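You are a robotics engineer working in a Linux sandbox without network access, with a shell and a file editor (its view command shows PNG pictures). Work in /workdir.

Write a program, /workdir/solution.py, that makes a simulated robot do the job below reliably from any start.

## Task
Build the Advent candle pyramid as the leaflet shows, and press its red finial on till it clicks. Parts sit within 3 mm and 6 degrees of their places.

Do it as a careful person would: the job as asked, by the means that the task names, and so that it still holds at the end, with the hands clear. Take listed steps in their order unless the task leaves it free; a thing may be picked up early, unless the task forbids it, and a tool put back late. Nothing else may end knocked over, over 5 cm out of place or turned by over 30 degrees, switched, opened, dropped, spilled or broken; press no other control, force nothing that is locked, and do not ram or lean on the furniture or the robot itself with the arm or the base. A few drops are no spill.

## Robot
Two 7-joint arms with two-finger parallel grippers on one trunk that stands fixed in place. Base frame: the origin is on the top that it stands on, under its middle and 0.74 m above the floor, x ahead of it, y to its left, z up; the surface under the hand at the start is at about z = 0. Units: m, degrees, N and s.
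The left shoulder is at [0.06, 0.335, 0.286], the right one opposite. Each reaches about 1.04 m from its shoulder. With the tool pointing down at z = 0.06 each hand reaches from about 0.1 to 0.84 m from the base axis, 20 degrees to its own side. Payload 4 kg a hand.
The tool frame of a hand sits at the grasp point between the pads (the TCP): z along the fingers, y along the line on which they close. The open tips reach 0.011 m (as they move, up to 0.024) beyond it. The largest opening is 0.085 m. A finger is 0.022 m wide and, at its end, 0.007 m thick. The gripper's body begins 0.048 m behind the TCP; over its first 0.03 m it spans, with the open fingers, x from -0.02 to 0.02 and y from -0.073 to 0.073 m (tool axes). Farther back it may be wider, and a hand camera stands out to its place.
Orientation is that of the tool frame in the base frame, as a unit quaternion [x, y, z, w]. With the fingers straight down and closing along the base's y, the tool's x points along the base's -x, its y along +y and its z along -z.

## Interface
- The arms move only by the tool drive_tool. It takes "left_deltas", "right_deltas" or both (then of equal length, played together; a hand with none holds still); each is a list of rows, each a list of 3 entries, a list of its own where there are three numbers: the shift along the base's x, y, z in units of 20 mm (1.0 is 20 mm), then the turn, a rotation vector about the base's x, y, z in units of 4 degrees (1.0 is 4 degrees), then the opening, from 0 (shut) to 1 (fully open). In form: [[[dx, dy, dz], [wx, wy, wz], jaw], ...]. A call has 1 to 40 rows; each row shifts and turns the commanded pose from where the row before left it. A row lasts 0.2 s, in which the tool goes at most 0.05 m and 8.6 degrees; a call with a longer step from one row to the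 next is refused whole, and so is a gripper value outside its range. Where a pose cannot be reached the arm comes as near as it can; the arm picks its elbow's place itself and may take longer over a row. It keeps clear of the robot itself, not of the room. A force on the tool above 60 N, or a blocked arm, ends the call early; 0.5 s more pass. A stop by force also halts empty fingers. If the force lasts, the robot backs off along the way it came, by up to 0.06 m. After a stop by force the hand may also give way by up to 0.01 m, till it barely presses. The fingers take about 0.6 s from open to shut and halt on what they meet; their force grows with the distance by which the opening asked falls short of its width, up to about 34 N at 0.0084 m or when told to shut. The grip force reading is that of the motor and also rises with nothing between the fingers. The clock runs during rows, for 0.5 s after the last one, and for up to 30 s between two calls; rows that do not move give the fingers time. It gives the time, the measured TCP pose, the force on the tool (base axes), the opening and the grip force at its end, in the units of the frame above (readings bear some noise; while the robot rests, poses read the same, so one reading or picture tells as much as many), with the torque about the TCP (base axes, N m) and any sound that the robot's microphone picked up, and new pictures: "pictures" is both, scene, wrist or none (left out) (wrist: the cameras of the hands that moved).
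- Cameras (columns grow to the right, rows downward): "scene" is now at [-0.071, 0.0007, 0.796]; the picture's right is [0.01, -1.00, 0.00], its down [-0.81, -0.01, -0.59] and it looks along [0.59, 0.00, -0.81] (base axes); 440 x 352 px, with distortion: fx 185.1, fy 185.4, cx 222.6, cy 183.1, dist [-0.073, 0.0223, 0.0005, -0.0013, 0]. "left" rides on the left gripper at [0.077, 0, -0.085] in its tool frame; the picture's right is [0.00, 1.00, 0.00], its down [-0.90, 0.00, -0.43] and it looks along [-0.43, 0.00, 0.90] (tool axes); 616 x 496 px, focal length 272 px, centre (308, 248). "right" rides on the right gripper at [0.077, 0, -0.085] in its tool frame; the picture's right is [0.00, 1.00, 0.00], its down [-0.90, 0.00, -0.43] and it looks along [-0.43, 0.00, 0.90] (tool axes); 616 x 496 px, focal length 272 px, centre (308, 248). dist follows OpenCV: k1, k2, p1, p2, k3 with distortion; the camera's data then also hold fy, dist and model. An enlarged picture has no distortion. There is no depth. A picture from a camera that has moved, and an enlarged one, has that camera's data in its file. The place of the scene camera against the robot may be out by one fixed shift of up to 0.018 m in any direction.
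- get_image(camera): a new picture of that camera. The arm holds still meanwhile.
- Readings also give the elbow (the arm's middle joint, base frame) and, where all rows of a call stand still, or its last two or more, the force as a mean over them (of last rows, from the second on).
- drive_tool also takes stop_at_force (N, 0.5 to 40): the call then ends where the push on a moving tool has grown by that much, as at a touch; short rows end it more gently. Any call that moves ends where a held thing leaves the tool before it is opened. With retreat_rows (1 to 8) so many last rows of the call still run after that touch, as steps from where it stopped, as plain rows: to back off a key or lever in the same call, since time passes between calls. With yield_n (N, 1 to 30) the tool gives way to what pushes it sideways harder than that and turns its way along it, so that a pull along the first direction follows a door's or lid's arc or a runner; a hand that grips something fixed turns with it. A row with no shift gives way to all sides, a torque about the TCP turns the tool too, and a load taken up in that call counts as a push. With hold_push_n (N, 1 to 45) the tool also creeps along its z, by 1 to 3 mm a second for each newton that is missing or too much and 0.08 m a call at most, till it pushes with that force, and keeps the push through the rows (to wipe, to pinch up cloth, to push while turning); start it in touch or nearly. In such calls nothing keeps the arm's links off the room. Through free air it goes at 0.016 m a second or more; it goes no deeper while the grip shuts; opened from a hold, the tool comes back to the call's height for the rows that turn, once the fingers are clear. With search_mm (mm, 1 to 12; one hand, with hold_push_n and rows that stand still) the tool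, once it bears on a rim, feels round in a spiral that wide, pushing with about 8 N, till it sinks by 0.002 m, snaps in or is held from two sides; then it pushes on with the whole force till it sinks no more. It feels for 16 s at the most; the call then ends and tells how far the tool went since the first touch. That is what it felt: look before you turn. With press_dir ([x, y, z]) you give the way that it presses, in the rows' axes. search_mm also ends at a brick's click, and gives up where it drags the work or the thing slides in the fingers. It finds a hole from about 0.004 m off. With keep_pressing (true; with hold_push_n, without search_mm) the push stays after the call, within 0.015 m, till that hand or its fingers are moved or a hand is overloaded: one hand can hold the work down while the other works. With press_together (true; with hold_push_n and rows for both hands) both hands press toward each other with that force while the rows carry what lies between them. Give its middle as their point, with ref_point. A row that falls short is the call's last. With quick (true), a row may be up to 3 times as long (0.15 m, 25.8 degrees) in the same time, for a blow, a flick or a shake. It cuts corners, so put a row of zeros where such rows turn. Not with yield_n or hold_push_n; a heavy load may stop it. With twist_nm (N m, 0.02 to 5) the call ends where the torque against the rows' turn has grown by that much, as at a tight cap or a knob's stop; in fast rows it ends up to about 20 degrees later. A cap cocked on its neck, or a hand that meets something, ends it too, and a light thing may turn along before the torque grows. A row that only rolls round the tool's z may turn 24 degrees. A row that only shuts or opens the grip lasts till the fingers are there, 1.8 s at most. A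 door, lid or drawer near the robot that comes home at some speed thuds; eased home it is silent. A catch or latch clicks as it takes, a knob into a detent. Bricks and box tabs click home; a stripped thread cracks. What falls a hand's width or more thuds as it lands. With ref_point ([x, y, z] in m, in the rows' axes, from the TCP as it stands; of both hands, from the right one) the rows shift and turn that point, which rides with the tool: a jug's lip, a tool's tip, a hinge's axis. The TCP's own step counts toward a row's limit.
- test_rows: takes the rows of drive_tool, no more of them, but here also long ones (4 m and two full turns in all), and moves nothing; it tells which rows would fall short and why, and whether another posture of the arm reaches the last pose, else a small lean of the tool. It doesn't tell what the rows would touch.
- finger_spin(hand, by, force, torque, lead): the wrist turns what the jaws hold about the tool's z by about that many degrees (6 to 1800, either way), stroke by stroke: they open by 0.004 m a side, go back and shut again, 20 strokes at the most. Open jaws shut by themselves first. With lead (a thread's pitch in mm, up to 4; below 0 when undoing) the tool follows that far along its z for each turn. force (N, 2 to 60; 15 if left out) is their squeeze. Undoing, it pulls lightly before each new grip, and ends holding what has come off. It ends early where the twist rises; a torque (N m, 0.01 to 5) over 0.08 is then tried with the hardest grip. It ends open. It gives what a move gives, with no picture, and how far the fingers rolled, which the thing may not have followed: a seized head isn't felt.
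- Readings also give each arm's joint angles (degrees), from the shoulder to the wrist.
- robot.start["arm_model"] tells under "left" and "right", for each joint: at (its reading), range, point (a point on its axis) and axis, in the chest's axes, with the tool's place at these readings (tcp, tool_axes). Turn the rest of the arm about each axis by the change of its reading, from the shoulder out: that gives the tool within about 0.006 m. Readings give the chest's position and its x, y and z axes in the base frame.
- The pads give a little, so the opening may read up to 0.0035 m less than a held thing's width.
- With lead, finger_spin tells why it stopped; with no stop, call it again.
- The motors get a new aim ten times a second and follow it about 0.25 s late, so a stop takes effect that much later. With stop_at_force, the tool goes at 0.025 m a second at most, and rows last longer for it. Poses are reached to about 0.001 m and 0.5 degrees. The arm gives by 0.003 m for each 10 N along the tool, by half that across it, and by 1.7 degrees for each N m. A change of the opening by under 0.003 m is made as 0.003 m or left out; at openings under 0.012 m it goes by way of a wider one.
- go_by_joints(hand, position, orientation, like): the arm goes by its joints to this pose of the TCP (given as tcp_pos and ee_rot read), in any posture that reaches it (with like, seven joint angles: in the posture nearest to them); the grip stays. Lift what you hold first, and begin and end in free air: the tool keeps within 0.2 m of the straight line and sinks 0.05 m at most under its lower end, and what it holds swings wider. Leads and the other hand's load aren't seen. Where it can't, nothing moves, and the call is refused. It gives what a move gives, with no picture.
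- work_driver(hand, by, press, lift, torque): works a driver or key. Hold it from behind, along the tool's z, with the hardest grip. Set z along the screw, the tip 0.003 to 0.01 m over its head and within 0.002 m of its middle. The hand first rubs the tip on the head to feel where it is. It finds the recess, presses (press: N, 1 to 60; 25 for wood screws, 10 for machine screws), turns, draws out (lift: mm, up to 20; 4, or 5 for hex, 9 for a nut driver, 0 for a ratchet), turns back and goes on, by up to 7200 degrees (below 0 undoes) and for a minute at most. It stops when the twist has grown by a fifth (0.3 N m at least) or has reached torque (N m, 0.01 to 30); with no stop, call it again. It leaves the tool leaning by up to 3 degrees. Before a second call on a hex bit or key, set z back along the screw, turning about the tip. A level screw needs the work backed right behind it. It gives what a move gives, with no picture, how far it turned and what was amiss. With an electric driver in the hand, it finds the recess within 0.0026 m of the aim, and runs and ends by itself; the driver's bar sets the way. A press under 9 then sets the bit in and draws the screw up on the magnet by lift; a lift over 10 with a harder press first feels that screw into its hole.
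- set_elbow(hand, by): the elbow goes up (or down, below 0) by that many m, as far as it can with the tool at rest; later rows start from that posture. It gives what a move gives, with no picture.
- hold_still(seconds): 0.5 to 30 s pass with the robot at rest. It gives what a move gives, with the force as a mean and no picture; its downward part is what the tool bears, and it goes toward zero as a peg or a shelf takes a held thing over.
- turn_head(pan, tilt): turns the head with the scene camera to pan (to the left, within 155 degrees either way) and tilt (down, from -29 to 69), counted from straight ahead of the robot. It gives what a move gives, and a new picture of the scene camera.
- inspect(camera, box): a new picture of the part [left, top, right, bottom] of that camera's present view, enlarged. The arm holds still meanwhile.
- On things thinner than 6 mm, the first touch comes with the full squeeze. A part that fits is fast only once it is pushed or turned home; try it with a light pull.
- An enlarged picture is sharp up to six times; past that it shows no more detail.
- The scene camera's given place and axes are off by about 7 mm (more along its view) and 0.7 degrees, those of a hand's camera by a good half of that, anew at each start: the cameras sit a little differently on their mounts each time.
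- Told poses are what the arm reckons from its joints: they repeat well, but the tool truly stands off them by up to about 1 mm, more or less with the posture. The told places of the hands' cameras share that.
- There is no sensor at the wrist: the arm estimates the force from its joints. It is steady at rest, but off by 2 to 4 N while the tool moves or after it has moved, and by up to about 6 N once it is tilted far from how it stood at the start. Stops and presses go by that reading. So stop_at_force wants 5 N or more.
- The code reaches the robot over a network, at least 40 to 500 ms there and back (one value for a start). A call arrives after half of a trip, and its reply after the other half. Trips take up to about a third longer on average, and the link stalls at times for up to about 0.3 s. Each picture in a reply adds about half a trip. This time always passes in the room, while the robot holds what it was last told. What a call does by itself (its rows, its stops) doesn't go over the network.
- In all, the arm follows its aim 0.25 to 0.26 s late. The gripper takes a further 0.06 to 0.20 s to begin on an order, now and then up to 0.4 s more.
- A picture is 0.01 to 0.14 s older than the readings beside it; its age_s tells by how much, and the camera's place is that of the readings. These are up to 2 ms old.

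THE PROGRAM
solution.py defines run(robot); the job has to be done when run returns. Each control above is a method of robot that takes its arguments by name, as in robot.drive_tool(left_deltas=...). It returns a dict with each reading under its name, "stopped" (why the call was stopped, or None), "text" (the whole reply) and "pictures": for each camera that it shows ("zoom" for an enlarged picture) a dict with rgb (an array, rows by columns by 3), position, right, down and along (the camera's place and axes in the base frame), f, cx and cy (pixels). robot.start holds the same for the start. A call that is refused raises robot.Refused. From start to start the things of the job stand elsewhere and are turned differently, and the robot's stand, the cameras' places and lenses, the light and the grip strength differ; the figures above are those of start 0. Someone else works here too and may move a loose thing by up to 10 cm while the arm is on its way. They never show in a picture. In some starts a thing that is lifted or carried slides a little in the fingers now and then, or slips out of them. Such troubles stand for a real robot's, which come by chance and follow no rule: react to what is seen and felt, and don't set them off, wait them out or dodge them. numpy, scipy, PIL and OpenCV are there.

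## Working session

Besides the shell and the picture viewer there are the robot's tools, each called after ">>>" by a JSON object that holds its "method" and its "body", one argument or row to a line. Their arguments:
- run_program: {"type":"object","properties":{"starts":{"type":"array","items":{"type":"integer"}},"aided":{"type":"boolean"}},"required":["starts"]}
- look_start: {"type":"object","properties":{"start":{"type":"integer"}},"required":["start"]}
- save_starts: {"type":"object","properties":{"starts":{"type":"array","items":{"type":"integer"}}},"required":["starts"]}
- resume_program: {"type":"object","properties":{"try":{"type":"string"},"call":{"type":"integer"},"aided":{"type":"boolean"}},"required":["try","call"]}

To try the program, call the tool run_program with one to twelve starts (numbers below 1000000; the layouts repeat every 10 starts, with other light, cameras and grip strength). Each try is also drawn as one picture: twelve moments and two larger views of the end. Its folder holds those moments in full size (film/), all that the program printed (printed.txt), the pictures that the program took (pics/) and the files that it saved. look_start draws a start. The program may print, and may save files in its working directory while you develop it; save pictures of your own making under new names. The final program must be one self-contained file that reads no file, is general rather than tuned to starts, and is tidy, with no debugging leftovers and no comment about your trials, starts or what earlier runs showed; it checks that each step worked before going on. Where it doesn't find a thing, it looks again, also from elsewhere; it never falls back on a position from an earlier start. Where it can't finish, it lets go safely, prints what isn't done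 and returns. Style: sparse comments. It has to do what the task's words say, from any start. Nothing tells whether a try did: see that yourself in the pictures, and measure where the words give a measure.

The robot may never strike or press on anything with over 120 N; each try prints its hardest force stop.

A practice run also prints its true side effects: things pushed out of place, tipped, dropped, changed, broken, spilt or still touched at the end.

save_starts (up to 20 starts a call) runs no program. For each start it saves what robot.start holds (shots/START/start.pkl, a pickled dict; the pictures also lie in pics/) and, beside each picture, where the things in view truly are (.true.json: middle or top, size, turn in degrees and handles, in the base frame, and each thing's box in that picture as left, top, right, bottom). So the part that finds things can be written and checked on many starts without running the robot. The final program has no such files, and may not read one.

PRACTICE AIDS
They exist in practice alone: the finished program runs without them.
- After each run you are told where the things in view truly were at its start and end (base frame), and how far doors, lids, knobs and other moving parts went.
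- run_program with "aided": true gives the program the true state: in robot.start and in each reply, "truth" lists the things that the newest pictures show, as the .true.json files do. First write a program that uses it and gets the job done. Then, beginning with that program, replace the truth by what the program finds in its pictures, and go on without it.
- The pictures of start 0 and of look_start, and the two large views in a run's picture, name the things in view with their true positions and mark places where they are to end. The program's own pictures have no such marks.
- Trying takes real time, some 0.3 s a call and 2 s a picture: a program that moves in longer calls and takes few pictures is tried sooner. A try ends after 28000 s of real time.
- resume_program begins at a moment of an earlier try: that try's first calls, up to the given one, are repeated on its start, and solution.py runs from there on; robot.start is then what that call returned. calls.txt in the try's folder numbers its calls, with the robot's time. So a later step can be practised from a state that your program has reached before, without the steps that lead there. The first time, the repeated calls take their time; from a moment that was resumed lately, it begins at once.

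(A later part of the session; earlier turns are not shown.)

```bash
cd /workdir; cat dev/hand.py dev/hooks.py dev/drop.py dev/plan.py dev/story.py build.sh clean.sh
```

```text
# ---------------------------------------------------------------- hands

def reach(gap):
    """How far the fingertips stand out beyond the TCP."""
    return np.interp(gap, (16, 35, 60, 85), (24.3, 23, 19, 11))


def hand_boxes(gap):
    """The hand as boxes (low corner, high corner) in the tool frame."""
    g, t = gap / 2, reach(gap)
    fingers = np.array([[(-11, g, t - 40), (11, g + 14, t)], [(-20, g, t - 75), (20, g + 38, t - 39)]])
    body = [[(-20, -73, -95), (20, 73, -48)], [(-58, -40, -300), (40, 40, -78)],
            [(40, -21, -135), (100, 21, -82)], [(40, -35, -300), (85, 35, -125)]]
    return np.concatenate([fingers, np.sort(fingers * [1, -1, 1], 1), body])


def clearance(boxes, T, cloud):
    X = apply(inv(T), cloud)
    X = X[np.all((X > boxes.min((0, 1)) - 30) & (X < boxes.max((0, 1)) + 30), 1), None]
    return np.linalg.norm(np.maximum(np.maximum(boxes[:, 0] - X, X - boxes[:, 1]), 0), axis=2).min(initial=30)


def corners(boxes, T):
    return apply(T, [corner for box in boxes for corner in product(*box.T)])


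def lowest(boxes, T):
    return corners(boxes, T)[:, 2].min()


def tool(p, yaw, lean=(0, 0)):
    return frame(p, turn(*lean) @ turn(z=yaw) @ DOWN)


def raised(T, by):
    return frame((0, 0, by)) @ T


def backed(T, by):
    return T @ frame((0, 0, -by))


def lean_of(T):
    return 180 - tilt_of(T)


class Hand:
    def __init__(self, robot, name):
        self.robot, self.name = robot, name
        self.side = 1 if name == "left" else -1
        self.jaw, self.mount, self.middle = 1.0, np.eye(4), 0.0
        self.part, self.grip, self.clicked, self.calibrated = None, None, False, False
        self.read(robot.start)
        self.aim, self.doubt, self.first = self.T.copy(), 1.0, (self.T, self.joints)
        self.size = np.array(robot.start["pictures"][name]["rgb"].shape[1::-1])
        self.lens = [robot.start["pictures"][name][key] for key in ("f", "cx", "cy")]

    def read(self, reply):
        get = lambda key: np.array(reply[f"{self.name}_{key}"])
        self.T = frame(1000 * get("tcp_pos"), Rotation.from_quat(get("ee_rot")).as_matrix())
        self.force, self.gap, self.joints = get("contact_force"), 1000 * float(get("finger_gap")), get("joint angles")
        self.clicked |= any(sound in str(reply.get("heard")) for sound in ("snap", "click"))

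    @property
    def p(self):
        return self.T[:3, 3].copy()

    def yaw(self, T):
        """The wrist's turn at a pose, counted so that it never passes the wrist's stop."""
        return 140 * self.side + wrap(yaw_of(T[:3, :3] @ DOWN) - 140 * self.side)

    def can_turn_to(self, T):
        return 10 <= self.side * self.yaw(T) <= 300

    def next_yaw(self):
        """A turn of the wrist that gives the camera another side."""
        return self.side * (90 * round((self.side * self.yaw(self.aim) + 60) / 90) % 360 + 30)

    def way_to(self, goal):
        ends = []
        for T in (self.aim, goal):
            lean = rotvec(T[:3, :3] @ (turn(z=self.yaw(T)) @ DOWN).T)
            ends.append(np.array([*T[:3, 3], self.yaw(T), *lean[:2]]))
        span = ends[1] - ends[0]
        steps = int(max(np.linalg.norm(span[:2]) / 25, np.linalg.norm(span[3:]) / 15)) + 1
        return [tool(x[:3], x[3], x[4:]) for x in np.linspace(*ends, steps + 1)]

    def rows(self, poses, step=np.inf, spin_step=np.inf):
        rows = []
        for a, b in zip([self.aim, *poses], poses):
            shift, spin = b[:3, 3] - a[:3, 3], rotvec(b[:3, :3] @ a[:3, :3].T)
            n = int(max(np.linalg.norm(shift) / step, np.linalg.norm(spin) / spin_step)) + 1
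            if max(np.abs(shift).max(), np.abs(spin).max()) > 1e-3:
                rows += [[(shift / n / 20).tolist(), (spin / n / 4).tolist(), self.jaw]] * n
        return rows

    def can_reach(self, goal):
        way = self.way_to(raised(goal, max(0, 250 - goal[2, 3])))
        reply = self.robot.test_rows(**{self.name + "_deltas": self.rows(way + [goal])[-40:]})
        print('  test lean %.0f yaw %.0f' % (lean_of(goal), self.yaw(goal)), reply["text"][:200])  #D
        return "short" not in reply["text"]

    def unwind(self):
        """Takes the arm back to the posture in which it began, high above the table."""
        T, joints = self.first
        self.go(raised(self.aim, 400 - self.p[2]))
        self.read(self.robot.go_by_joints(hand=self.name, position=[0.45, 0.3 * self.side, 0.4], like=joints.tolist(),
                                          orientation=Rotation.from_matrix(T[:3, :3]).as_quat().tolist()))
        self.aim, self.doubt = self.T.copy(), 1.0

    def drive(self, rows, touching=False, **options):
        """Plays rows, and keeps track of the pose that the arm would hold if nothing pushed it."""
        stopped = None
        while rows and not stopped:
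            batch, rows, aims = rows[:40], rows[40:], [self.aim]
            reply = self.robot.drive_tool(**{self.name + "_deltas": batch}, **options)
            self.read(reply)
            stopped, parts = reply["stopped"], 10 if reply["stopped"] else 1
            for shift, spin, _ in batch:
                shift, spin = np.multiply(shift, 20 / parts), turn(*np.multiply(spin, 4 / parts))
                for _ in range(parts):
                    aims.append(frame(aims[-1][:3, 3] + shift, spin @ aims[-1][:3, :3]))
            self.aim = min(aims, key=lambda T: dist(T[:3, 3], self.p)) if stopped else aims[-1]
            if stopped and "row's line" not in reply["text"]:
                self.aim, self.doubt = self.T.copy(), 1.0
            elif not touching:
                self.doubt += 0.01 + (0.003 * 20 * sum(np.linalg.norm(row[0]) for row in batch)) ** 2
                gain = self.doubt / (self.doubt + 0.06)
                self.doubt *= 1 - gain
                astray = np.linalg.norm(rotvec(self.T[:3, :3] @ self.aim[:3, :3].T)) > 1.5
                self.aim = frame(self.aim[:3, 3] + gain * (self.p - self.aim[:3, 3]),
                                 (self.T if astray else self.aim)[:3, :3])
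        if self.part and (self.gap < 3.5 or "left the tool" in str(stopped)):
            part, self.part = self.part, None
            part.T, part.state = self.T @ self.grip, "lost"
            raise Trouble(f"the {part.kind.name} slipped out of the fingers")
        return stopped

    def go(self, *poses, step=40.0, rest=0, **options):
        return self.drive(self.rows(poses, step, 8) + [[[0, 0, 0], [0, 0, 0], self.jaw]] * rest, **options)

    def feel(self, by, step=2.0):
        """A slow move that ends where the tool meets something."""
        return self.go(frame(by) @ self.aim, step=step, touching=True, stop_at_force=10)

    def bring(self, point, spot, **options):
        """Shifts the tool so that a point that rides with it comes to a spot."""
        self.go(frame(spot - self.T[:3, :3] @ point, self.aim[:3, :3]), step=15, **options)

    def settle(self, point, spot):
        """The same, but exactly. The arm skips very small steps, so each approach is from the side."""
        for _ in range(3):
            self.bring(point, spot + 2.4)
            self.bring(point, spot)
            if dist(apply(self.T, point)[:2], spot[:2]) < 0.45:
                break

    def open_to(self, gap):
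        self.jaw = float(np.clip(gap / 85, 0, 1))
        self.go(rest=3, touching=True)

    def take(self, part, z):
        """Notes that the pads have closed on a part at this height, and so have centred it."""
        grip = inv(self.T) @ part.T
        along, point = grip[:3, 2], apply(grip, (0, 0, z))
        swing = turn(*np.degrees(np.cross(along, along * [1, 0, 1])))
        self.grip = frame((0, self.middle - point[1], 0)) @ about(point, swing) @ grip
        self.part, self.clicked = part, False

    def boxes(self):
        boxes = hand_boxes(max(self.gap, 85 * self.jaw))
        if self.part:
            X = apply(self.grip, self.part.kind.shape.cloud)
            boxes = np.concatenate([boxes, [[X.min(0), X.max(0)]]])
        return boxes

    def hidden(self, X, view):
        """Which points the fingers hide from the hand's camera."""
        to_tool = LENS @ self.mount @ inv(view.T)
        eye = apply(to_tool, view.eye)
        t = (hand_boxes(self.gap + 1)[:5, :, None] - eye) / (apply(to_tool, X) - eye + 1e-9)
        return (t.min(1).max(2) < np.minimum(t.max(1).min(2), 1)).any(0)

    def look(self, at=None, width=None):
        """A picture, enlarged so as to show about this width round a point."""
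        if at is not None:
            (f, *centre), d = self.lens, apply(inv(self.T @ LENS @ self.mount), at)
            half = np.clip(width * f / d[2] / self.size[1], 1 / 6, 1) * self.size / 2
            mid = np.clip(centre + f * d[:2] / d[2], half, self.size - half)
            if half[0] < 0.45 * self.size[0]:
                box = [int(round(x)) for x in (*(mid - half), *(mid + half))]
                return View(self.robot.inspect(camera=self.name, box=box)["pictures"]["zoom"], self.p, self.mount)
        return View(self.robot.get_image(camera=self.name)["pictures"][self.name], self.p, self.mount)

    def look_at(self, part, margin=10):
        top = np.abs((part.T[:3, :3].T @ self.T[:3, 2])[2])
        return self.look(part.middle, 2 * part.kind.radius + (1 - 0.5 * top) * part.kind.height + 2 * margin)


import pickle, builtins, time as _time
np.set_printoptions(precision=2, suppress=True, linewidth=200)
_n = [0]
DROP = []
def print(*a):
    with open('log.txt', 'a') as f:
        builtins.print(*a, file=f)
    if str(a[0]).startswith(('Not done', 'Done')): builtins.print(*a)
def keep(view, name, **extra):
    name = '%03d_%s' % (_n[0], name)
    ok, png = cv2.imencode('.png', view.rgb.astype('u1'))
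    pickle.dump(dict(png=png, T=view.T, told=view.told, f=view.f, centre=view.centre, **extra), open(name + '.pkl', 'wb'))
class spy:
    def __init__(self, robot): self.robot = robot; self.start = robot.start; self.Refused = robot.Refused; pickle.dump((0, 'start', {}, {k: v for k, v in robot.start.items() if k not in ('pictures', 'truth')}), open('calls.pk', 'wb'))
    def __getattr__(self, name):
        def call(**kw):
            r = DROP[0](self.robot, name, kw) if DROP else None
            r = r or getattr(self.robot, name)(**kw)
            _n[0] += 1
            if name not in ('inspect', 'get_image'):
                with open('calls.pk', 'ab') as f:
                    pickle.dump((_n[0], name, kw, {k: v for k, v in r.items() if k not in ('pictures', 'truth')}), f)
            odd = [l for l in r['text'].split('\n') if not l.startswith(('time', 'left_', 'right_', 'chest', 'head', 'left joints', 'right joints')) and l.strip()]
            if name not in ('inspect', 'get_image') and (r.get('stopped') or odd):
                print('   [%d %s] %s' % (_n[0], name, ' / '.join(l[:170] for l in odd)))
            return r
        return call
import os, re, traceback
def attach(job):
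    m = re.search(r'start(\d+)', os.getcwd())
    seed = int(m[1]) if m else int(abs(job.hands[0].p.sum()) * 1000)
    rng = np.random.default_rng(seed + SALT)
    plan, upto = PLAN(seed, rng)
    print('plan', os.getcwd(), seed, plan, upto)
    current, done = [None], set()
    fill = job.fill
    def filled(seat):
        current[0] = job.seats.index(seat); last.clear()
        if current[0] >= upto or current[0] in SKIP(seed):
            seat.done = True
            return
        return fill(seat)
    job.fill = filled
    last, check = [], job.check_grip
    job.check_grip = lambda hand: (last.append('check_grip'), check(hand))
    def drop(robot, name, kw):
        hand = job.active
        rows = kw.get(hand.name + '_deltas') if name == 'drive_tool' else None
        if not rows or not hand.part or current[0] not in set(plan) - done: return
        phase = plan[current[0]]
        run = np.cumsum([np.hypot(*r[0][:2]) * 20 for r in rows]); rise = sum(r[0][2] for r in rows) * 20
        feel = 'stop_at_force' in kw
        if phase in 'TH' and run[-1] < 60: return
        if phase == 'L' and not (rise > 10 and run[-1] < 5): return
        if phase == 'G' and (feel or rise > -6 or run[-1] > 60 or 'check_grip' not in last): return
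        if phase == 'D' and not feel: return
        done.add(current[0])
        k = {'T': int(np.searchsorted(run, run[-1] * WHERE(rng))), 'H': len(rows), 'L': len(rows),
             'G': rng.integers(0, len(rows) + 1), 'D': rng.integers(0, max(1, min(len(rows) // 2, 8)))}[phase]
        if phase != 'T': rows = rows[:k] + [[[0, 0, 0], [0, 0, 0], 0]] * 2
        wide = min(1, (hand.gap + 8) / 85)
        rows = rows[:k] + [[s, w, wide] for s, w, _ in rows[k:k + 2]] + [[[0, 0, 0], [0, 0, 0], wide]] * 2 + [[[0, 0, 0], [0, 0, 0], 0]] * 3
        r = dict(robot.drive_tool(**{hand.name + '_deltas': rows[-40:]}))
        r['stopped'] = r['text'] = 'the held thing left the tool'
        print('DROP', hand.part.kind.name, phase, 'row', k, np.array(r[hand.name + '_tcp_pos']) * 1000)
        return r
    DROP.append(drop)
    EXTRA(job, seed, rng)
SKIP = lambda seed: ()
EXTRA = lambda job, seed, rng: None
SALT = 4
PLANS = """1D 17D 19D|6D 17G 18D|9D 16D 19G|13D 18G 19H|4D 14G 17H|2G 16G 18H|7G 10G 17D|12L 16L 17L 18L 19L|0L 4L 5L 8L 18D|15D 18G 19D|16H 17G 19G|6H 11H 14H""".split('|')
PLAN = lambda seed, rng: ({int(x[:-1]): x[-1] for x in PLANS[seed % 12].split()}, 20)
WHERE = lambda rng: rng.uniform(0.0, 1)
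import sys, glob, re
# one compact line per recovery
for d in sorted(glob.glob('/workdir/runs/%03d_start%s'%(int(sys.argv[1]), sys.argv[2] if len(sys.argv)>2 else '*'))):
    print('==',d.split('/')[-1]); cur=[]; on=False
    def flush():
        global cur
        if cur: print(' '.join(cur)[:int(sys.argv[3]) if len(sys.argv)>3 else 420])
        cur=[]
    for l in open(d+'/log.txt'):
        l=re.sub(r'\s+',' ',l.strip()); l=re.sub(r'(\d\d)\.\d*',r'\1',l).replace('[ ','[').replace(' ]',']')
        if l.startswith('DROP'): flush(); cur=[re.sub(r'row \d+ ','',l)]; on=True; continue
        if l.startswith(('Not done','A ')): flush(); print(l[:200]); continue
        if l.startswith('Trouble'):
            on=True
            if cur and cur[0].startswith('DROP') and len(cur)==1: continue
            cur.append('!'+l[9:70]); flush(); continue
        if l.startswith(('SLID','SWUNG')) and not on: print(l); continue
        if not on: continue
        if re.match(r'\w+ call',l): cur.append('@'+l.split()[0][:3]+l.split()[-1])
        elif l.startswith('examine'):
            m=re.search(r'(\[.*?\]) tilt (\S+).*low (\S+) \[(.*)\]',l); v=[float(x) for x in m[4].split()]; s=max(a*b for a,b in zip(v[::2],v[1::2]))
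            cur.append('X%.2f'%s if s<0.15 else 'ex%s t%s low%s %.2f'%(m[1],m[2],m[3],s))
        elif l.startswith('seek'): cur.append('S')
        elif l.startswith('clear grips'): cur.append('grips%s'%l.split()[2])
        elif l.startswith('closed'): cur.append('closed(%s,%s)'%(l.split()[4],l.split()[6]))
        elif l.startswith('insert'): cur.append('i')
        elif l.startswith(('SLID','SWUNG')): cur.append(l)
        elif l.startswith('drag'): cur.append('drag')
        elif l.startswith('unseat'): cur.append('UN-'+l.split()[1][:3])
        elif l.startswith('lay down'): cur.append('lay')
        elif l.startswith('lead back'): cur.append('lead'+l.split()[2])
        elif l.startswith('found'): cur.append('stock'+l.split()[1])
        elif l.startswith('offered'): cur.append('offer'+re.search(r'score (\S+)',l)[1])
        elif l.startswith('test') and 'short' in l: cur.append('t-')
        elif l.startswith('check'): cur.append('OK'); flush(); on=False
        elif l.startswith('[') and 'left the tool' not in l and 'as was asked' not in l and 'test_rows' not in l and 'go_by' not in l: cur.append(l[:80])
    flush()
cat dev/core.py dev/shapes.py dev/hand.py dev/hooks.py dev/drop.py dev/plan.py dev/job.py > solution.py
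python3 -c "import solution"
cat dev/core.py dev/shapes.py dev/hand.py dev/job.py | grep -v '#D$' > solution.py
python3 -c "import solution"
```

```bash
cd /workdir; cat dev/shapes.py
```

```text
# ---------------------------------------------------------------- the kit

def spokes(corners, count):
    return [(turn(z=360 * k / count) @ a, turn(z=360 * k / count) @ b)
            for k in range(count) for a, b in zip(corners, corners[1:])]


def axis(*heights):
    return [(0, 0, z) for z in heights]


def rectangle(x, y):
    return Shape(lines=spokes([(-x, y, 0), (x, y, 0), (x, -y, 0)], 2), gap=3)


def hole(r):
    return Shape(rings=[(0, 0, 0, r)], gap=0.5)


# Ranges of hue and of saturation.
RED, BROWN, BRASS = [(10, 55, 0.65, 3)], [(20, 70, 0.25, 0.9)], [(50, 105, 0.52, 3)]
PALE, GREY, BLUE = [(58, 110, 0.2, 0.95)], [(-180, 180, 0, 0.38)], [(-110, -30, 0, 3)]


@dataclass(eq=False)
class Kind:
    """A kind of part. Its origin is where it bears on its seat."""
    name: str
    count: int
    shape: Shape
    paint: list
    spots: list            # points at which it shows that paint
    tip: float             # where the fingertips go
    width: float           # the opening when it is held there
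    gates: tuple           # heights above its seat at which it begins to engage
    stock: float = 16.0    # its height while it waits on its tray
    period: float = 0.0    # its symmetry, if it is not round
    aside: tuple = (0, 0)  # where the hand must have the seat to see it past the part
    lies: tuple = ()       # the tilts at which it can come to rest on a flat top
    holds: tuple = ()      # heights at which it can be taken from the side, leaving its top free

    @cached_property
    def radius(self):
        return np.hypot(*self.shape.cloud[:, :2].T).max()

    @cached_property
    def height(self):
        return self.shape.cloud[:, 2].max()

    @property
    def wide(self):
        return self.radius > 40

    def girth(self, z):
        """The width that a finger meets from the side at this height."""
        X = self.shape.cloud[np.abs(self.shape.cloud[:, 2] - z) <= 11]
        return 2 * np.hypot(*X[:, :2].T).max()


HOLDER = Kind("holder", 4, Shape(
    [(0, -11), (2.9, -11), (3.9, -9), (3.9, 0), (6, 0), (14.6, 2), (14.6, 3.4), (9, 2.5), (9, 17), (9.9, 18.6),
     (8.3, 18.6), (7.6, 17), (7.6, 4), (0, 4)], gap=0.7),
    BRASS, circle(12, 6, 3) + circle(9, 4, 18), tip=5, width=20.5, gates=(11,),
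    lies=(48, 106.5, 180), holds=(-13,))
TURNTABLE = Kind("turntable", 1, Shape(
    [(0, -11), (3.1, -11), (3.1, 0), (12, 0), (12, 2), (46.8, 2), (46.8, 11), (9, 11), (9, 31), (3.3, 31),
     (3.3, 18), (0, 18)], rings=[(*p, 3.5) for p in circle(32, 3, 11)]),
    PALE, circle(41, 8, 11), tip=14, width=18, gates=(11,), period=120, aside=(65, 0), lies=(16.5, 155),
    holds=(-13,))
SINGER = Kind("singer", 3, Shape(
    [(0, -6.5), (2, -6.5), (3, -4.5), (3, 0), (10.4, 0), (10.4, 2), (9.4, 22.5), (7.5, 25.7), (9, 25.7), (9, 27.5),
     (4, 29.5), (6.8, 32), (6.8, 39.8), (8.6, 39.8), (8.6, 41), (5.4, 41), (5.8, 47), (5, 48), (0, 48)], gap=0.7),
    GREY + BLUE, axis(2, 6, 10, 45), tip=23.5, width=18, gates=(6.5,), period=360, lies=(92.7,), holds=(8,))
CANDLE = Kind("candle", 4, Shape(
    [(0, 0), (5.8, 0), (7, 3), (7, 62), (3, 68), (0.5, 68), (0.5, 75), (0, 75)], gap=0.8),
    RED, axis(16, 26, 36, 46, 56), tip=35, width=14, gates=(15,), stock=4, lies=(90,), holds=(18, 8))
HALF_PILLAR = [(0, -11), (3, -11), (4, -9), (4, 0), (7.9, 0), (7.9, 12), (5.2, 16.3), (7.2, 21.8), (5.6, 26.5)]
PILLAR = Kind("pillar", 4, Shape(HALF_PILLAR + [(7.5, 60)] + [(r, 120 - z) for r, z in HALF_PILLAR[::-1]]),
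    PALE, axis(6, 30, 55, 80, 100, 115), tip=94, width=15.6, gates=(11,), lies=(90,), holds=(60, 10))
SHAFT = Kind("shaft", 1, Shape(
    [(0, -12), (2, -12), (3, -10), (3, 0), (6.4, 0), (6.4, 4), (4.5, 10), (4.5, 50), (6.8, 55), (6.8, 77.5),
     (4, 84), (3.5, 84), (3.5, 111.7), (2, 111.7), (2, 145.5), (0.8, 148.5), (0, 148.5)]),
    PALE, axis(3, 20, 40, 60, 72), tip=86, width=7.1, gates=(12,), lies=(90,), holds=(66, 35))
CROSS = Kind("cross", 1, Shape(
    rings=[(0, 0, 10, 4.6)] + [(*p, 4.8) for p in circle(68, 4, 10)],
    lines=spokes([(19, -8.1, 10), (73.4, -10.7, 10), (78.6, -4.8, 10), (78.6, 4.8, 10), (73.4, 10.7, 10),
                  (19, 8.1, 10)], 4), gap=1.5),
    BROWN, circle(30, 4, 10) + circle(52, 4, 10), tip=1, width=44, gates=(59.5, 22.7, 11), stock=26, period=90,
    aside=(70, 0))
FAN = Kind("fan", 1, Shape(
    [(0, 0), (12.7, 0), (12.7, 9.7), (8.8, 12.7), (8.8, 26), (7.3, 27.5), (0, 27.5)],
    lines=spokes([(14, -2.9, 8.4), (77.5, -13.2, 3.5), (83, 0, 9.8), (77.5, 13.2, 16.1), (14, 2.9, 11.2)], 10),
    gap=1.5),
    PALE, circle(60, 10, 10), tip=15, width=17.9, gates=(37,), period=36, aside=(70, 85))
FINIAL = Kind("finial", 1, Shape(
    [(0, 0), (6, 0), (8.3, 3.5), (8.3, 12.7), (2.9, 18.7), (0.8, 28.7), (0, 28.7)], gap=0.6),
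    RED, axis(4, 7, 11, 15), tip=2, width=16.8, gates=(9.3,), lies=(90,), holds=(-4,))
KINDS = [FAN, CROSS, TURNTABLE, PILLAR, SHAFT, CANDLE, SINGER, HOLDER, FINIAL]

BASE_TOP, TRAY_TOP, TRAY_SIZES = 20.0, 16.0, ((154, 134.5), (149.5, 109.5))
BASE_HOLES = [(0, 0, 0, 3.5)] + [(*p, 4.3) for p in circle(68, 4, 0) + circle(80, 4, 0, 45)]
BASE, BASE_RIM = Shape(rings=BASE_HOLES, gap=0.8), Shape(rings=[(0, 0, 0, 99.5)], gap=2)

# What is seen of the seats that are not plain holes, each with its origin at the seat.
CUP = Shape(HOLDER.shape.profile[4:] - [0, 4], gap=0.6)
HUB = Shape([(0, -20), (9, -20), (9, 0), (3.3, 0), (3.3, -13), (0, -13)], gap=0.6)
POSTS = Group([(PILLAR.shape, frame(p)) for p in circle(68, 4, -120)] + [(SHAFT.shape, frame((0, 0, -89)))])
SPINDLE = Shape([(0, -12), (3.5, -12), (3.5, 0), (2, 0), (2, 33.8), (0.8, 36.8), (0, 36.8)], gap=0.5)
CAP = Shape([(0, -14), (8.8, -14), (8.8, -1.5), (7.3, 0), (2, 0), (2, 6.3), (0.8, 9.3), (0, 9.3)], gap=0.5)


@dataclass(eq=False)
class Part:
    kind: Kind
    T: np.ndarray
    home: np.ndarray = None
    state: str = "stocked"  # or lost, fallen, seated

    def at(self, z):
        return apply(self.T, (0, 0, z))

    @property
    def middle(self):
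        return self.at(self.kind.height / 2)

    @property
    def core(self):
        return between(self.at(0.2 * self.kind.height), self.at(0.8 * self.kind.height), 4)

    @property
    def cloud(self):
        return apply(self.T, self.kind.shape.cloud)


@dataclass(eq=False)
class Seat:
    """A place in the pyramid, given relative to the part in another seat or else to the base."""
    kind: Kind
    on: "Seat"
    offset: np.ndarray
    mark: Shape
    part: Part = None
    done: bool = False


def leaflet():
    """The seats, in the order of the leaflet's steps."""
    def at(r, a, z=0.0):
        return upright(*polar(r, a), z, a)

    holders = [Seat(HOLDER, None, at(80, a), hole(4.3)) for a in (45, 135, -45, -135)]
    turntable = Seat(TURNTABLE, None, at(0, 0), hole(3.5))
    singers = [Seat(SINGER, turntable, at(32, a, 11), hole(3.5)) for a in (0, 120, 240)]
    candles = [Seat(CANDLE, holder, at(0, 0, 4), CUP) for holder in holders[::-1]]
    pillars = [Seat(PILLAR, None, at(68, a), hole(4.3)) for a in (90, 0, 180, -90)]
    shaft = Seat(SHAFT, turntable, at(0, 0, 31), HUB)
    cross = Seat(CROSS, None, at(0, 0, 120), POSTS)
    fan = Seat(FAN, None, at(0, 90, 142.7), SPINDLE)
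    finial = Seat(FINIAL, fan, at(0, 0, 27.5), CAP)
    return [*holders, turntable, *singers, *candles, *pillars, shaft, cross, fan, finial]


def painted(views, kind, T, shifts):
    """For each shift, whether a part there would have its colour."""
    X = apply(T, kind.spots) + shifts[:, None]
    pixels = [v.project(X) for v in views]
    light, a, b = np.median(np.concatenate([v.sample(v.lab, uv) for v, uv in zip(views, pixels)], 1), 1).T
    hue, saturation = np.degrees(np.arctan2(b, a)), np.hypot(a, b) / (light + 16)
    shown = np.all([v.shows(uv).mean(1) > 0.5 for v, uv in zip(views, pixels)], 0)
    return shown & np.any([(h0 <= hue) & (hue <= h1) & (s0 <= saturation) & (saturation <= s1)
                           for h0, h1, s0, s1 in kind.paint], 0)


def standing(kind, z):
    return spun(upright(0, 0, z), np.arange(0, kind.period, 4) if kind in (CROSS, FAN) else [0])


def leaning(z):
    return [frame((0, 0, z), turn(*polar(lean, a))) for lean in (4, 8, 13) for a in range(0, 360, 30)]


def resting(kind, levels, tilts):
    """Poses at these tilts, turned every way, with their lowest point on these levels."""
    poses = []
    for tilt in tilts:
        step = 360 if tilt % 180 == 0 else 30 if kind.wide else 5 if kind.height > 60 else 12
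        spins = np.arange(0, kind.period, 6) if kind in (CROSS, FAN) else [0]
        for T in spun(frame(R=turn(y=tilt)) @ frame((0, 0, -kind.height / 2)), spins):
            low = apply(T, kind.shape.cloud)[:, 2].min() - 10 * (kind is CROSS)
            poses += [upright(0, 0, z - low, yaw) @ T for z in levels for yaw in range(0, 360, step)]
    return poses


def sweep(views, kind, poses, centre, half, step):
    """Scores these poses of a kind of part all over an area. Returns the best, the likeliest first."""
    s = np.arange(-12, 12) * float(step)
    tile = np.stack(np.meshgrid(s, s, [0.0]), -1).reshape(-1, 3)
    found = []
    counts = np.round(np.divide(half, 24 * step))
    for x, y in product(*(c + 24 * step * np.arange(-n, n + 1) for c, n in zip(centre, counts))):
        for T in poses:
            T = frame((x, y, 0)) @ T
            shifts = tile[painted(views, kind, T, tile)]
            if len(shifts):
                T, score = search(views, kind.shape, [T], shifts, step)
                found.append((score, Part(kind, T, T)))
    return sorted(found, key=lambda f: -f[0])


def distinct(parts, count, shares):
    """The first few parts that differ in where they have these shares of their height."""
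    chosen = {}
    for part in parts:
        spots = np.array([part.at(share * part.kind.height) for share in shares])
        if all(np.linalg.norm(spots - others, axis=1).max() > 14 for others in chosen.values()):
            chosen[part] = spots
        if len(chosen) == count:
            break
    return list(chosen)


def refine(views, part, blurs):
    """Moves a part, free in all directions, to where it fits the pictures best. Returns how well it fits."""
    kind, T = part.kind, part.T
    for blur in blurs:
        turns = [a for a in cube(1, np.degrees(blur / max(kind.height / 2, kind.radius))) if kind.wide or not a[2]]
        for _ in range(8):
            poses = [T @ about((0, 0, kind.height / 2), turn(*a)) for a in turns]
            T, score = search(views, kind.shape, poses, cube(2, blur / 1.5), blur)
            if np.allclose(T, poses[0]):
                break
    part.T, share = fit(views, kind.shape, T, (2, 2, 2, 3, 3, 3))
    return score * share


def righted(part):
    """From above, a candle or the finial looks the same either way up. But neither can stand on its tip."""
    if part.kind in (CANDLE, FINIAL) and tilt_of(part.T) > 150:
        r, z = part.kind.shape.profile.T
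        part.T = part.T @ about((0, 0, z[r == r.max()].mean()), turn(x=180))
    return part


def facing(view, T):
    """A singer's pose with its x toward the red mouth, or None if the face is turned away."""
    angles = bearing(apply(inv(T), view.eye)) + np.arange(-70, 71)
    X = np.array([[(*polar(6.8, a), z) for a in angles] for z in np.arange(31, 35, 0.3)])
    _, a, b = view.sample(view.lab, view.project(apply(T, X))).T
    red = np.maximum(a - 0.5 * np.abs(b) - 4, 0).sum(1)
    if red.max() < 12:
        return None
    red *= np.abs(angles - angles[red.argmax()]) < 12
    return T @ upright(0, 0, 0, np.average(angles, weights=red))
```

```bash
cd /workdir; cat dev/core.py
```

```text
from dataclasses import dataclass, replace
from functools import cached_property, partial
from itertools import chain, product

import cv2
import numpy as np
from scipy.ndimage import maximum_filter1d
from scipy.optimize import least_squares
from scipy.spatial.distance import cdist
from scipy.spatial.transform import Rotation

# All lengths are in millimetres, all angles in degrees.
DOWN = np.diag([-1.0, 1.0, -1.0])
STILL = np.zeros((1, 3))


class Trouble(Exception):
    """A step did not work, and is worth another look."""


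class Impasse(Exception):
    """The job cannot be finished."""


# ---------------------------------------------------------------- geometry

def turn(x=0.0, y=0.0, z=0.0):
    return Rotation.from_rotvec([x, y, z], degrees=True).as_matrix()


def rotvec(R):
    return Rotation.from_matrix(R).as_rotvec(degrees=True)


def frame(p=(0, 0, 0), R=None):
    T = np.eye(4)
    T[:3, 3] = p
    if R is not None:
        T[:3, :3] = R
    return T


def upright(x, y, z, yaw=0.0):
    return frame((x, y, z), turn(z=yaw))


def screw(x):
    return frame(x[:3], turn(*x[3:6]))


def about(point, R):
    return frame(point, R) @ frame(np.negative(point))


def apply(T, X):
    return np.asarray(X, float) @ T[:3, :3].T + T[:3, 3]


def inv(T):
    return frame(-T[:3, :3].T @ T[:3, 3], T[:3, :3].T)


def yaw_of(T):
    return np.degrees(np.arctan2(T[1, 0] - T[0, 1], T[0, 0] + T[1, 1]))


def tilt_of(T):
    return np.degrees(np.arccos(np.clip(T[2, 2], -1, 1)))


def wrap(a, period=360.0):
    return (a + period / 2) % period - period / 2


def polar(r, a):
    return r * np.array([np.cos(np.radians(a)), np.sin(np.radians(a))])


def bearing(v):
    return np.degrees(np.arctan2(v[1], v[0]))


def dist(a, b):
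    return float(np.linalg.norm(np.subtract(a, b)))


def between(a, b, step):
    return np.linspace(a, b, int(dist(a, b) / step) + 2)


def circle(r, count, z, start=0.0):
    return [(*polar(r, start + 360 * k / count), z) for k in range(count)]


# ---------------------------------------------------------------- pictures

LENS = frame((77, 0, -85), turn(y=-25.5) @ turn(z=90))


class View:
    def __init__(self, picture, tcp, mount):
        u, _, v = np.linalg.svd(np.stack([picture[k] for k in ("right", "down", "along")], 1))
        self.told = frame(tcp, u @ v @ LENS[:3, :3].T) @ LENS
        self.T = self.told @ mount
        self.f = picture["f"]
        self.centre = np.array([picture["cx"], picture["cy"]]) - 0.5
        self.rgb = np.asarray(picture["rgb"], np.float32)
        self.size = np.array(self.rgb.shape[1::-1])
        self.lab = cv2.GaussianBlur(cv2.cvtColor(self.rgb / 255, cv2.COLOR_RGB2Lab), (0, 0), 0.8)
        self.fields = {}

    @property
    def eye(self):
        return self.T[:3, 3]

    def project(self, X):
        d = (X - self.eye) @ self.T[:3, :3]
        return self.centre + self.f * d[..., :2] / np.maximum(d[..., 2:], 1.0)

    def scale(self, X):
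        """Pixels per millimetre at X."""
        return self.f / np.maximum((X - self.eye) @ self.T[:3, 2], 1.0)

    def on_level(self, uv, z):
        ray = np.append((np.asarray(uv) - self.centre) / self.f, 1) @ self.T[:3, :3].T
        return self.eye + ray * (z - self.eye[2]) / ray[2]

    def shows(self, uv, margin=2):
        return np.all((uv >= margin) & (uv < self.size - 1 - margin), -1)

    @staticmethod
    def sample(image, uv):
        flat = uv.reshape(-1, uv.shape[-2], 2).astype(np.float32)
        out = np.concatenate([cv2.remap(image, flat[i:i + 30000], None, cv2.INTER_LINEAR,
                                        borderMode=cv2.BORDER_REPLICATE)
                              for i in range(0, len(flat), 30000)])
        return out.reshape(uv.shape[:-1] + image.shape[2:])

    def field(self, blur):
        """Edge direction as a doubled angle, of a length that saturates with the contrast."""
        blur = max(0.5, round(blur * 2) / 2)
        if blur not in self.fields:
            lab = cv2.GaussianBlur(self.lab, (0, 0), blur * 0.6)
            gx = cv2.Sobel(lab, cv2.CV_32F, 1, 0, scale=0.125)
            gy = cv2.Sobel(lab, cv2.CV_32F, 0, 1, scale=0.125)
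            J = np.dstack([(gx * gx - gy * gy).sum(2), 2 * (gx * gy).sum(2), (gx * gx + gy * gy).sum(2)])
            J = cv2.GaussianBlur(J, (0, 0), blur * 0.6)
            field = J[..., :2] / (J[..., 2:] + (2.5 / (1 + 0.4 * blur)) ** 2)
            field[[0, -1]] = field[:, [0, -1]] = 0
            self.fields[blur] = np.ascontiguousarray(field)
        return self.fields[blur]


class Shape:
    """A turned solid, given by its (radius, height) profile, with further rings and lines on it."""

    def __init__(self, profile=(), rings=(), lines=(), gap=1.0):
        self.profile = np.array(profile, float).reshape(-1, 2)
        self.rings, self.lines, self.gap = rings, lines, gap
        if len(self.profile):
            self.low = self.profile[:, 1].min() - 1
            cells = np.round((self.profile - [0, self.low]) * 10).astype(np.int32)
            self.solid = np.zeros(cells.max(0)[::-1] + 10, np.uint8)
            cv2.fillPoly(self.solid, [cells], 1)
        self.cloud = np.array([p for a, b in zip(self.profile, self.profile[1:]) for r, z in between(a, b, 6)
                               for p in circle(r, int(r) + 1, z)]
                              + [p for a, b in lines for p in between(a, b, 6)])

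    def hides(self, X, eye):
        if not len(self.profile):
            return np.zeros(len(X), bool)
        ray = eye - X
        ray /= np.linalg.norm(ray, axis=1, keepdims=True)
        P = X[:, None] + ray[:, None] * np.geomspace(0.7, 120, 60)[:, None]
        r = np.minimum(np.hypot(P[..., 0], P[..., 1]) * 10 + 2, self.solid.shape[1] - 1)
        z = np.clip((P[..., 2] - self.low) * 10 + 1, 0, self.solid.shape[0] - 1)
        return self.solid[z.astype(int), r.astype(int)].any(1)

    def edges(self, eye, coarse=1.0):
        """Points and directions of the edges that an eye at this place sees."""
        gap = self.gap * coarse
        points, tangents = [], []

        def ring(x, y, z, r):
            a = np.linspace(0, 2 * np.pi, int(np.clip(2 * np.pi * r / gap, 10, 90)), endpoint=False)
            out = np.stack([np.cos(a), np.sin(a), 0 * a], 1)
            return [x, y, z] + r * out, np.stack([-np.sin(a), np.cos(a), 0 * a], 1), out

        def line(a, b):
            length = dist(a, b)
            n = int(length / gap)
            if n:
                points.append(a + np.outer((np.arange(n) + 0.5) / n, b - a))
                tangents.append(np.tile((b - a) / length, (n, 1)))

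        run = np.diff(self.profile, axis=0)
        normals = run[:, ::-1] * [1, -1] / np.linalg.norm(run, axis=1, keepdims=True)
        reach, toward = np.hypot(*eye[:2]) + 1e-6, np.arctan2(eye[1], eye[0])
        for i, (nr, nz) in enumerate(normals):
            (r, z), (r2, z2) = self.profile[i:i + 2]
            if i and r > 0.5:
                X, D, out = ring(0, 0, z, r)
                faces = [((n[0] * out + [0, 0, n[1]]) * (eye - X)).sum(1) > 0 for n in normals[i - 1:i + 1]]
                keep = faces[0] != faces[1]
                if normals[i - 1] @ normals[i] < 0.3:
                    keep |= faces[0]
                points.append(X[keep])
                tangents.append(D[keep])
            if nr > 0.1:
                c = (nr * r - nz * (eye[2] - z)) / (nr * reach)
                if abs(c) < 1:
                    for a in toward + np.arccos(c) * np.array([1, -1]):
                        line(np.array([r * np.cos(a), r * np.sin(a), z]),
                             np.array([r2 * np.cos(a), r2 * np.sin(a), z2]))
        for spec in self.rings:
            X, D, _ = ring(*spec)
            points.append(X)
            tangents.append(D)
        for a, b in self.lines:
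            line(np.array(a, float), np.array(b, float))
        X, D = np.concatenate(points), np.concatenate(tangents)
        seen = ~self.hides(X, eye)
        return X[seen], D[seen]


class Group:
    """Several shapes, each at its pose."""

    def __init__(self, members):
        self.members = members

    def edges(self, eye, coarse=1.0):
        points, tangents = [], []
        for i, (shape, T) in enumerate(self.members):
            X, D = shape.edges(apply(inv(T), eye), coarse)
            X, D = apply(T, X), D @ T[:3, :3].T
            for other, U in self.members[:i] + self.members[i + 1:]:
                seen = ~other.hides(apply(inv(U), X), apply(inv(U), eye))
                X, D = X[seen], D[seen]
            points.append(X)
            tangents.append(D)
        return np.concatenate(points), np.concatenate(tangents)


def outline(view, shape, T, coarse=1.0, hidden=None):
    """The shape's edges in the picture: points in the room, their pixels and the normals there."""
    X, D = shape.edges(apply(inv(T), view.eye), coarse)
    X, D = apply(T, X), D @ T[:3, :3].T
    if hidden is not None:
        seen = ~hidden(X, view)
        X, D = X[seen], D[seen]
    uv = view.project(X)
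    along = view.project(X + 0.1 * D) - uv
    along /= np.linalg.norm(along, axis=1, keepdims=True) + 1e-9
    return X, uv, along[:, ::-1] * [1, -1]


def match(view, shape, T, shifts, blur, hidden=None):
    """How well the picture's edges run along the shape's, for each shift of it."""
    X, _, n = outline(view, shape, T, max(1.0, blur), hidden)
    if len(X) < 8:
        return np.zeros(len(shifts))
    X, n = (a[::len(a) // 700 + 1] for a in (X, n))
    field = view.field(blur * view.scale(T[:3, 3]))
    doubled = np.stack([n[:, 0] ** 2 - n[:, 1] ** 2, 2 * n[:, 0] * n[:, 1]], 1)
    return np.concatenate([(view.sample(field, view.project(X + shifts[i:i + 600, None])) * doubled).sum(2).mean(1)
                           for i in range(0, len(shifts), 600)])


def grid(radius, step):
    s = np.arange(-(radius // step), radius // step + 1) * step
    g = np.stack(np.meshgrid(s, s, [0.0]), -1).reshape(-1, 3)
    return g[np.linalg.norm(g, axis=1) <= radius + 1e-6]


def cube(count, step):
    return step * np.array(sorted(product(range(-count, count + 1), repeat=3), key=np.linalg.norm), float)


def spun(T, yaws):
    return [T @ upright(0, 0, 0, yaw) for yaw in yaws]


def search(views, shape, poses, shifts, blur, hidden=None):
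    best = poses[0], -1.0
    for T in poses:
        score = np.mean([match(v, shape, T, shifts, blur, hidden) for v in views], 0)
        if score.max() > best[1]:
            best = frame(shifts[score.argmax()]) @ T, float(score.max())
    return best


def find_edges(view, X, uv, n, reach):
    """For each point, how far along its normal the picture has an edge (pixels), and how surely."""
    scale = view.scale(X)
    span = np.maximum(reach * scale, 2.0)
    s = np.linspace(-1, 1, 25) * span[:, None]
    side = n[:, ::-1] * [1, -1] * np.maximum(0.3 * scale, 1.0)[:, None]
    P = uv[:, None] + s[..., None] * n[:, None]
    half = np.maximum(span / 12, 1.0)[:, None, None] * n[:, None]
    step = sum(view.sample(view.lab, P + half + k * side[:, None])
               - view.sample(view.lab, P - half + k * side[:, None]) for k in (-1, 0, 1)) / 3
    g = np.linalg.norm(step, axis=2)
    peak = np.zeros_like(g)
    peak[:, 1:-1] = g[:, 1:-1] * ((g[:, 1:-1] >= g[:, :-2]) & (g[:, 1:-1] >= g[:, 2:]))
    k = np.clip((np.sqrt(peak) * np.exp(-np.linspace(-1, 1, 25) ** 2)).argmax(1), 1, 23)
    i = np.arange(len(k))
    a, b, c = g[i, k - 1], g[i, k], g[i, k + 1]
    offset = s[i, k] + np.clip((a - c) / (2 * (a - 2 * b + c) - 1e-6), -0.5, 0.5) * span / 12
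    sure = peak[i, k] ** 2 / (peak[i, k] ** 2 + 9.0)
    return offset, sure * view.shows(uv)


def fit(views, shape, T, slack, reaches=(2.0, 1.2, 0.8, 0.6), hidden=None):
    """Fits the shape's pose to the edges. Slack says how far each of its six coordinates may stray.
    Returns the pose and the share of the outline that lies on edges."""
    slack, prior, share = np.asarray(slack, float), T, 0.0
    for reach in reaches:
        rows, errors, weights, widths = [], [], [], []
        for view in views:
            X, uv, n = outline(view, shape, T, hidden=hidden)
            seen = view.shows(uv)
            X, uv, n = X[seen], uv[seen], n[seen]
            if len(X) < 8:
                continue
            offset, sure = find_edges(view, X, uv, n, reach)
            scale = view.scale(X)
            moves = [np.tile(e, (len(X), 1)) for e in np.eye(3)]
            moves += [np.radians(np.cross(e, X - T[:3, 3])) for e in np.eye(3)]
            rows.append(np.stack([((view.project(X + 0.01 * m) - uv) * n).sum(1) * 100 / scale for m in moves], 1))
            errors.append(offset / scale)
            weights.append(sure)
            widths.append(np.maximum(reach / 4, 0.4 / scale))
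        if not rows:
            return T, 0.0
        J, e, sure, width = map(np.concatenate, (rows, errors, weights, widths))
        strayed = np.append(T[:3, 3] - prior[:3, 3], rotvec(T[:3, :3] @ prior[:3, :3].T))
        stiff, x = 1 / np.maximum(slack, 1e-4) ** 2, np.zeros(6)
        for _ in range(6):
            w = sure / (1 + ((e - J @ x) / width) ** 2) ** 2 / 0.3 ** 2
            x = np.linalg.solve(J.T @ (J * w[:, None]) + np.diag(stiff), J.T @ (w * e) - stiff * strayed)
        T = frame(T[:3, 3] + x[:3], turn(*x[3:]) @ T[:3, :3])
        share = float(np.mean(sure * (np.abs(e - J @ x) < 1.7 * width)))
    return T, share
```

```bash
cd /workdir; python3 dev/story.py 032 '61[2-7]' 500
```

```text
== 032_start612
DROP holder D [502 48 57] S ex[499 48 29] t0.7 low9.6 0.39 @hol106 ex[499 47 29] t1.5 low9.1 0.35 grips40 closed(1,20) SLID i i OK
DROP cross D [550 -15 223] S ex[550 -14 154] t179 low149 0.45 @cro536 ex[550 -14 145] t0.4 low150 0.41 grips6 closed(0,44) !the cross lay on the pyramid, and may have upset it
i i i stock20 @sha606 OK
DROP finial D [551 -17 239] S ex[550 -15 205] t5.8 low190 0.44 @fan690 OK
!the seat of the finial is not where it was
!the left hand did not get to [595 339 92]
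lay !the finial slipped out of the fingers
S X0.04 X0.07 X0.08 X0.10 S ex[375 -25 86] t58 low74 0.50 @fan769 !the fan has not stayed in its seat
@fan779 X0.01 S S X0.04 S S S S S S
Not done, as the fallen fan is nowhere to be seen. Still to be set: fan, finial
== 032_start613
DROP singer D [500 -23 87] S ex[500 -22 55] t0.2 low25 0.51 @sin230 ex[500 -22 55] t0.3 low25 0.50 grips38 closed(0,18) i OK
DROP cross G [518 -48 232] S ex[519 -49 144] t0.2 low149 0.44 @cro563 ex[519 -49 154] t179 low149 0.45 grips0 UN-sha !the right hand has no way to the shaft
@cro579 ex[519 -49 144] t0.2 low149 0.46 grips6 closed(0,44) !the cross lay on the pyramid, and may have upset it
i i i stock20 @sha647 OK
DROP fan D [518 -48 238] S ex[518 -49 176] t0.2 low163 0.42 @fan706 ex[518 -49 176] t0.2 low163 0.41 grips38 closed(0,16) !the fan lay on the pyramid, and may have upset it
i
A shaft has been knocked out of its seat.
X0.09 S X0.06 X0.07 X0.06 X0.06 S X0.07 X0.05 X0.06 X0.06 S X0.08 X0.08 X0.09 X0.08 X0.09 S X0.09 X0.07 X0.03 X0.06 S X0.06 X0.04 X0.07 X0.06 X0.07 S X0.08 X0.09 S X0.08 X0.06 X0.08 X0.09 X0.08 S X0.08 X0.06 X0.06 X0.07 X0.06
Not done, as the fallen shaft is nowhere to be seen. Still to be set: shaft, cross, fan, finial
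== 032_start614
DROP candle D [545 -104 94] S ex[546 -103 61] t0.2 low23 0.70 @can322 ex[546 -103 61] t0.2 low24 0.70 grips40 closed(0,14) i OK
DROP shaft D [507 -33 172] S X0.06 X0.09 X0.05 X0.05 X0.05 S X0.10 X0.06 X0.09 X0.05 S X0.10 X0.10 S X0.07 X0.06 X0.09 X0.09 X0.06 X0.07 S X0.08 X0.08 X0.08 S X0.13 X0.09 X0.10 S X0.08 X0.10 X0.08 X0.09 X0.08 X0.07 S ex[276 -127 4.48] t85 low-8.3 0.17 X0.10 X0.06 X0.08 X0.06 X0.06
Not done, as the fallen shaft is nowhere to be seen. Still to be set: shaft, cross, fan, finial
== 032_start615
DROP pillar D [589 -73 150] S ex[589 -73 85] t0.2 low8.8 0.41 @pil424 ex[589 -73 85] t0.3 low8.8 0.35 grips38 closed(0,15) i OK
DROP fan G [524 -51 249]
Not done, as there were too many troubles. Still to be set: fan, finial
== 032_start616
DROP turntable D [534 -33 70] S ex[534 -33 35] t0.1 low9.2 0.51 @tur166 ex[533 -34 35] t0.2 low9.3 0.56 grips40 closed(0,16) !the turntable lay on the pyramid, and may have upset it
i stock20 @tur216 closed(0,18) i OK
DROP pillar G [468 -20 159] S ex[467 -21 86] t0.0 low9.5 0.43 @pil504 ex[467 -21 85] t0.0 low9.4 0.43 grips38 closed(0,15) i OK
DROP cross H [476 -73 242] S ex[502 -163 33] t177 low25 0.52 @cro606 ex[503 -162 23] t2.2 low25 0.56 grips0 drag ex[502 -162 23] t2.3 low25 0.53 grips0 drag ex[502 -163 33] t177 low26 0.57 grips0 drag ex[502 -162 24] t2.0 low26 0.50 grips0 drag ex[503 -162 23] t2.2 low26 0.50 grips0 drag ex[503 -163 33] t177 low26 0.49 grips0 drag ex[502 -162 23] t2.3 low25 0.55 grips0 drag ex[502 -163 33] t177 low25 0.50 grips0 drag ex[503 -162 24] t2.3 low26 0.51 grips0 drag ex[503 -162 23] t2.2 low26 0.56 gri
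Not done, as the fingers cannot get at the fallen cross. Still to be set: cross, fan, finial
== 032_start617
DROP holder G [559 -64 84] S ex[561 -65 30] t0.3 low9.7 0.36 @hol122 ex[561 -65 29] t0.0 low9.1 0.41 grips40 closed(0,19) i OK
!the pillar slipped out of the fingers
S ex[327 -122 8.78] t89 low0.7 0.55 @pil451 ex[328 -122 8.33] t90 low0.4 0.57 grips168 closed(0,15) offer0.60 closed(45,15) i OK
DROP shaft G [496 -18 197] S X0.09 X0.09 X0.09 X0.09 X0.06 X0.05 S X0.09 X0.08 X0.08 X0.05 ex[495 -18 126] t0.3 low40 0.36 @sha643 ex[495 -18 126] t0.2 low40 0.33 grips40 closed(0,7.1) i OK
DROP fan H [450 -116 257] S S X0.02 X0.01 X0.02 S S S S S S
Not done, as the fallen fan is nowhere to be seen. Still to be set: fan, finial
```

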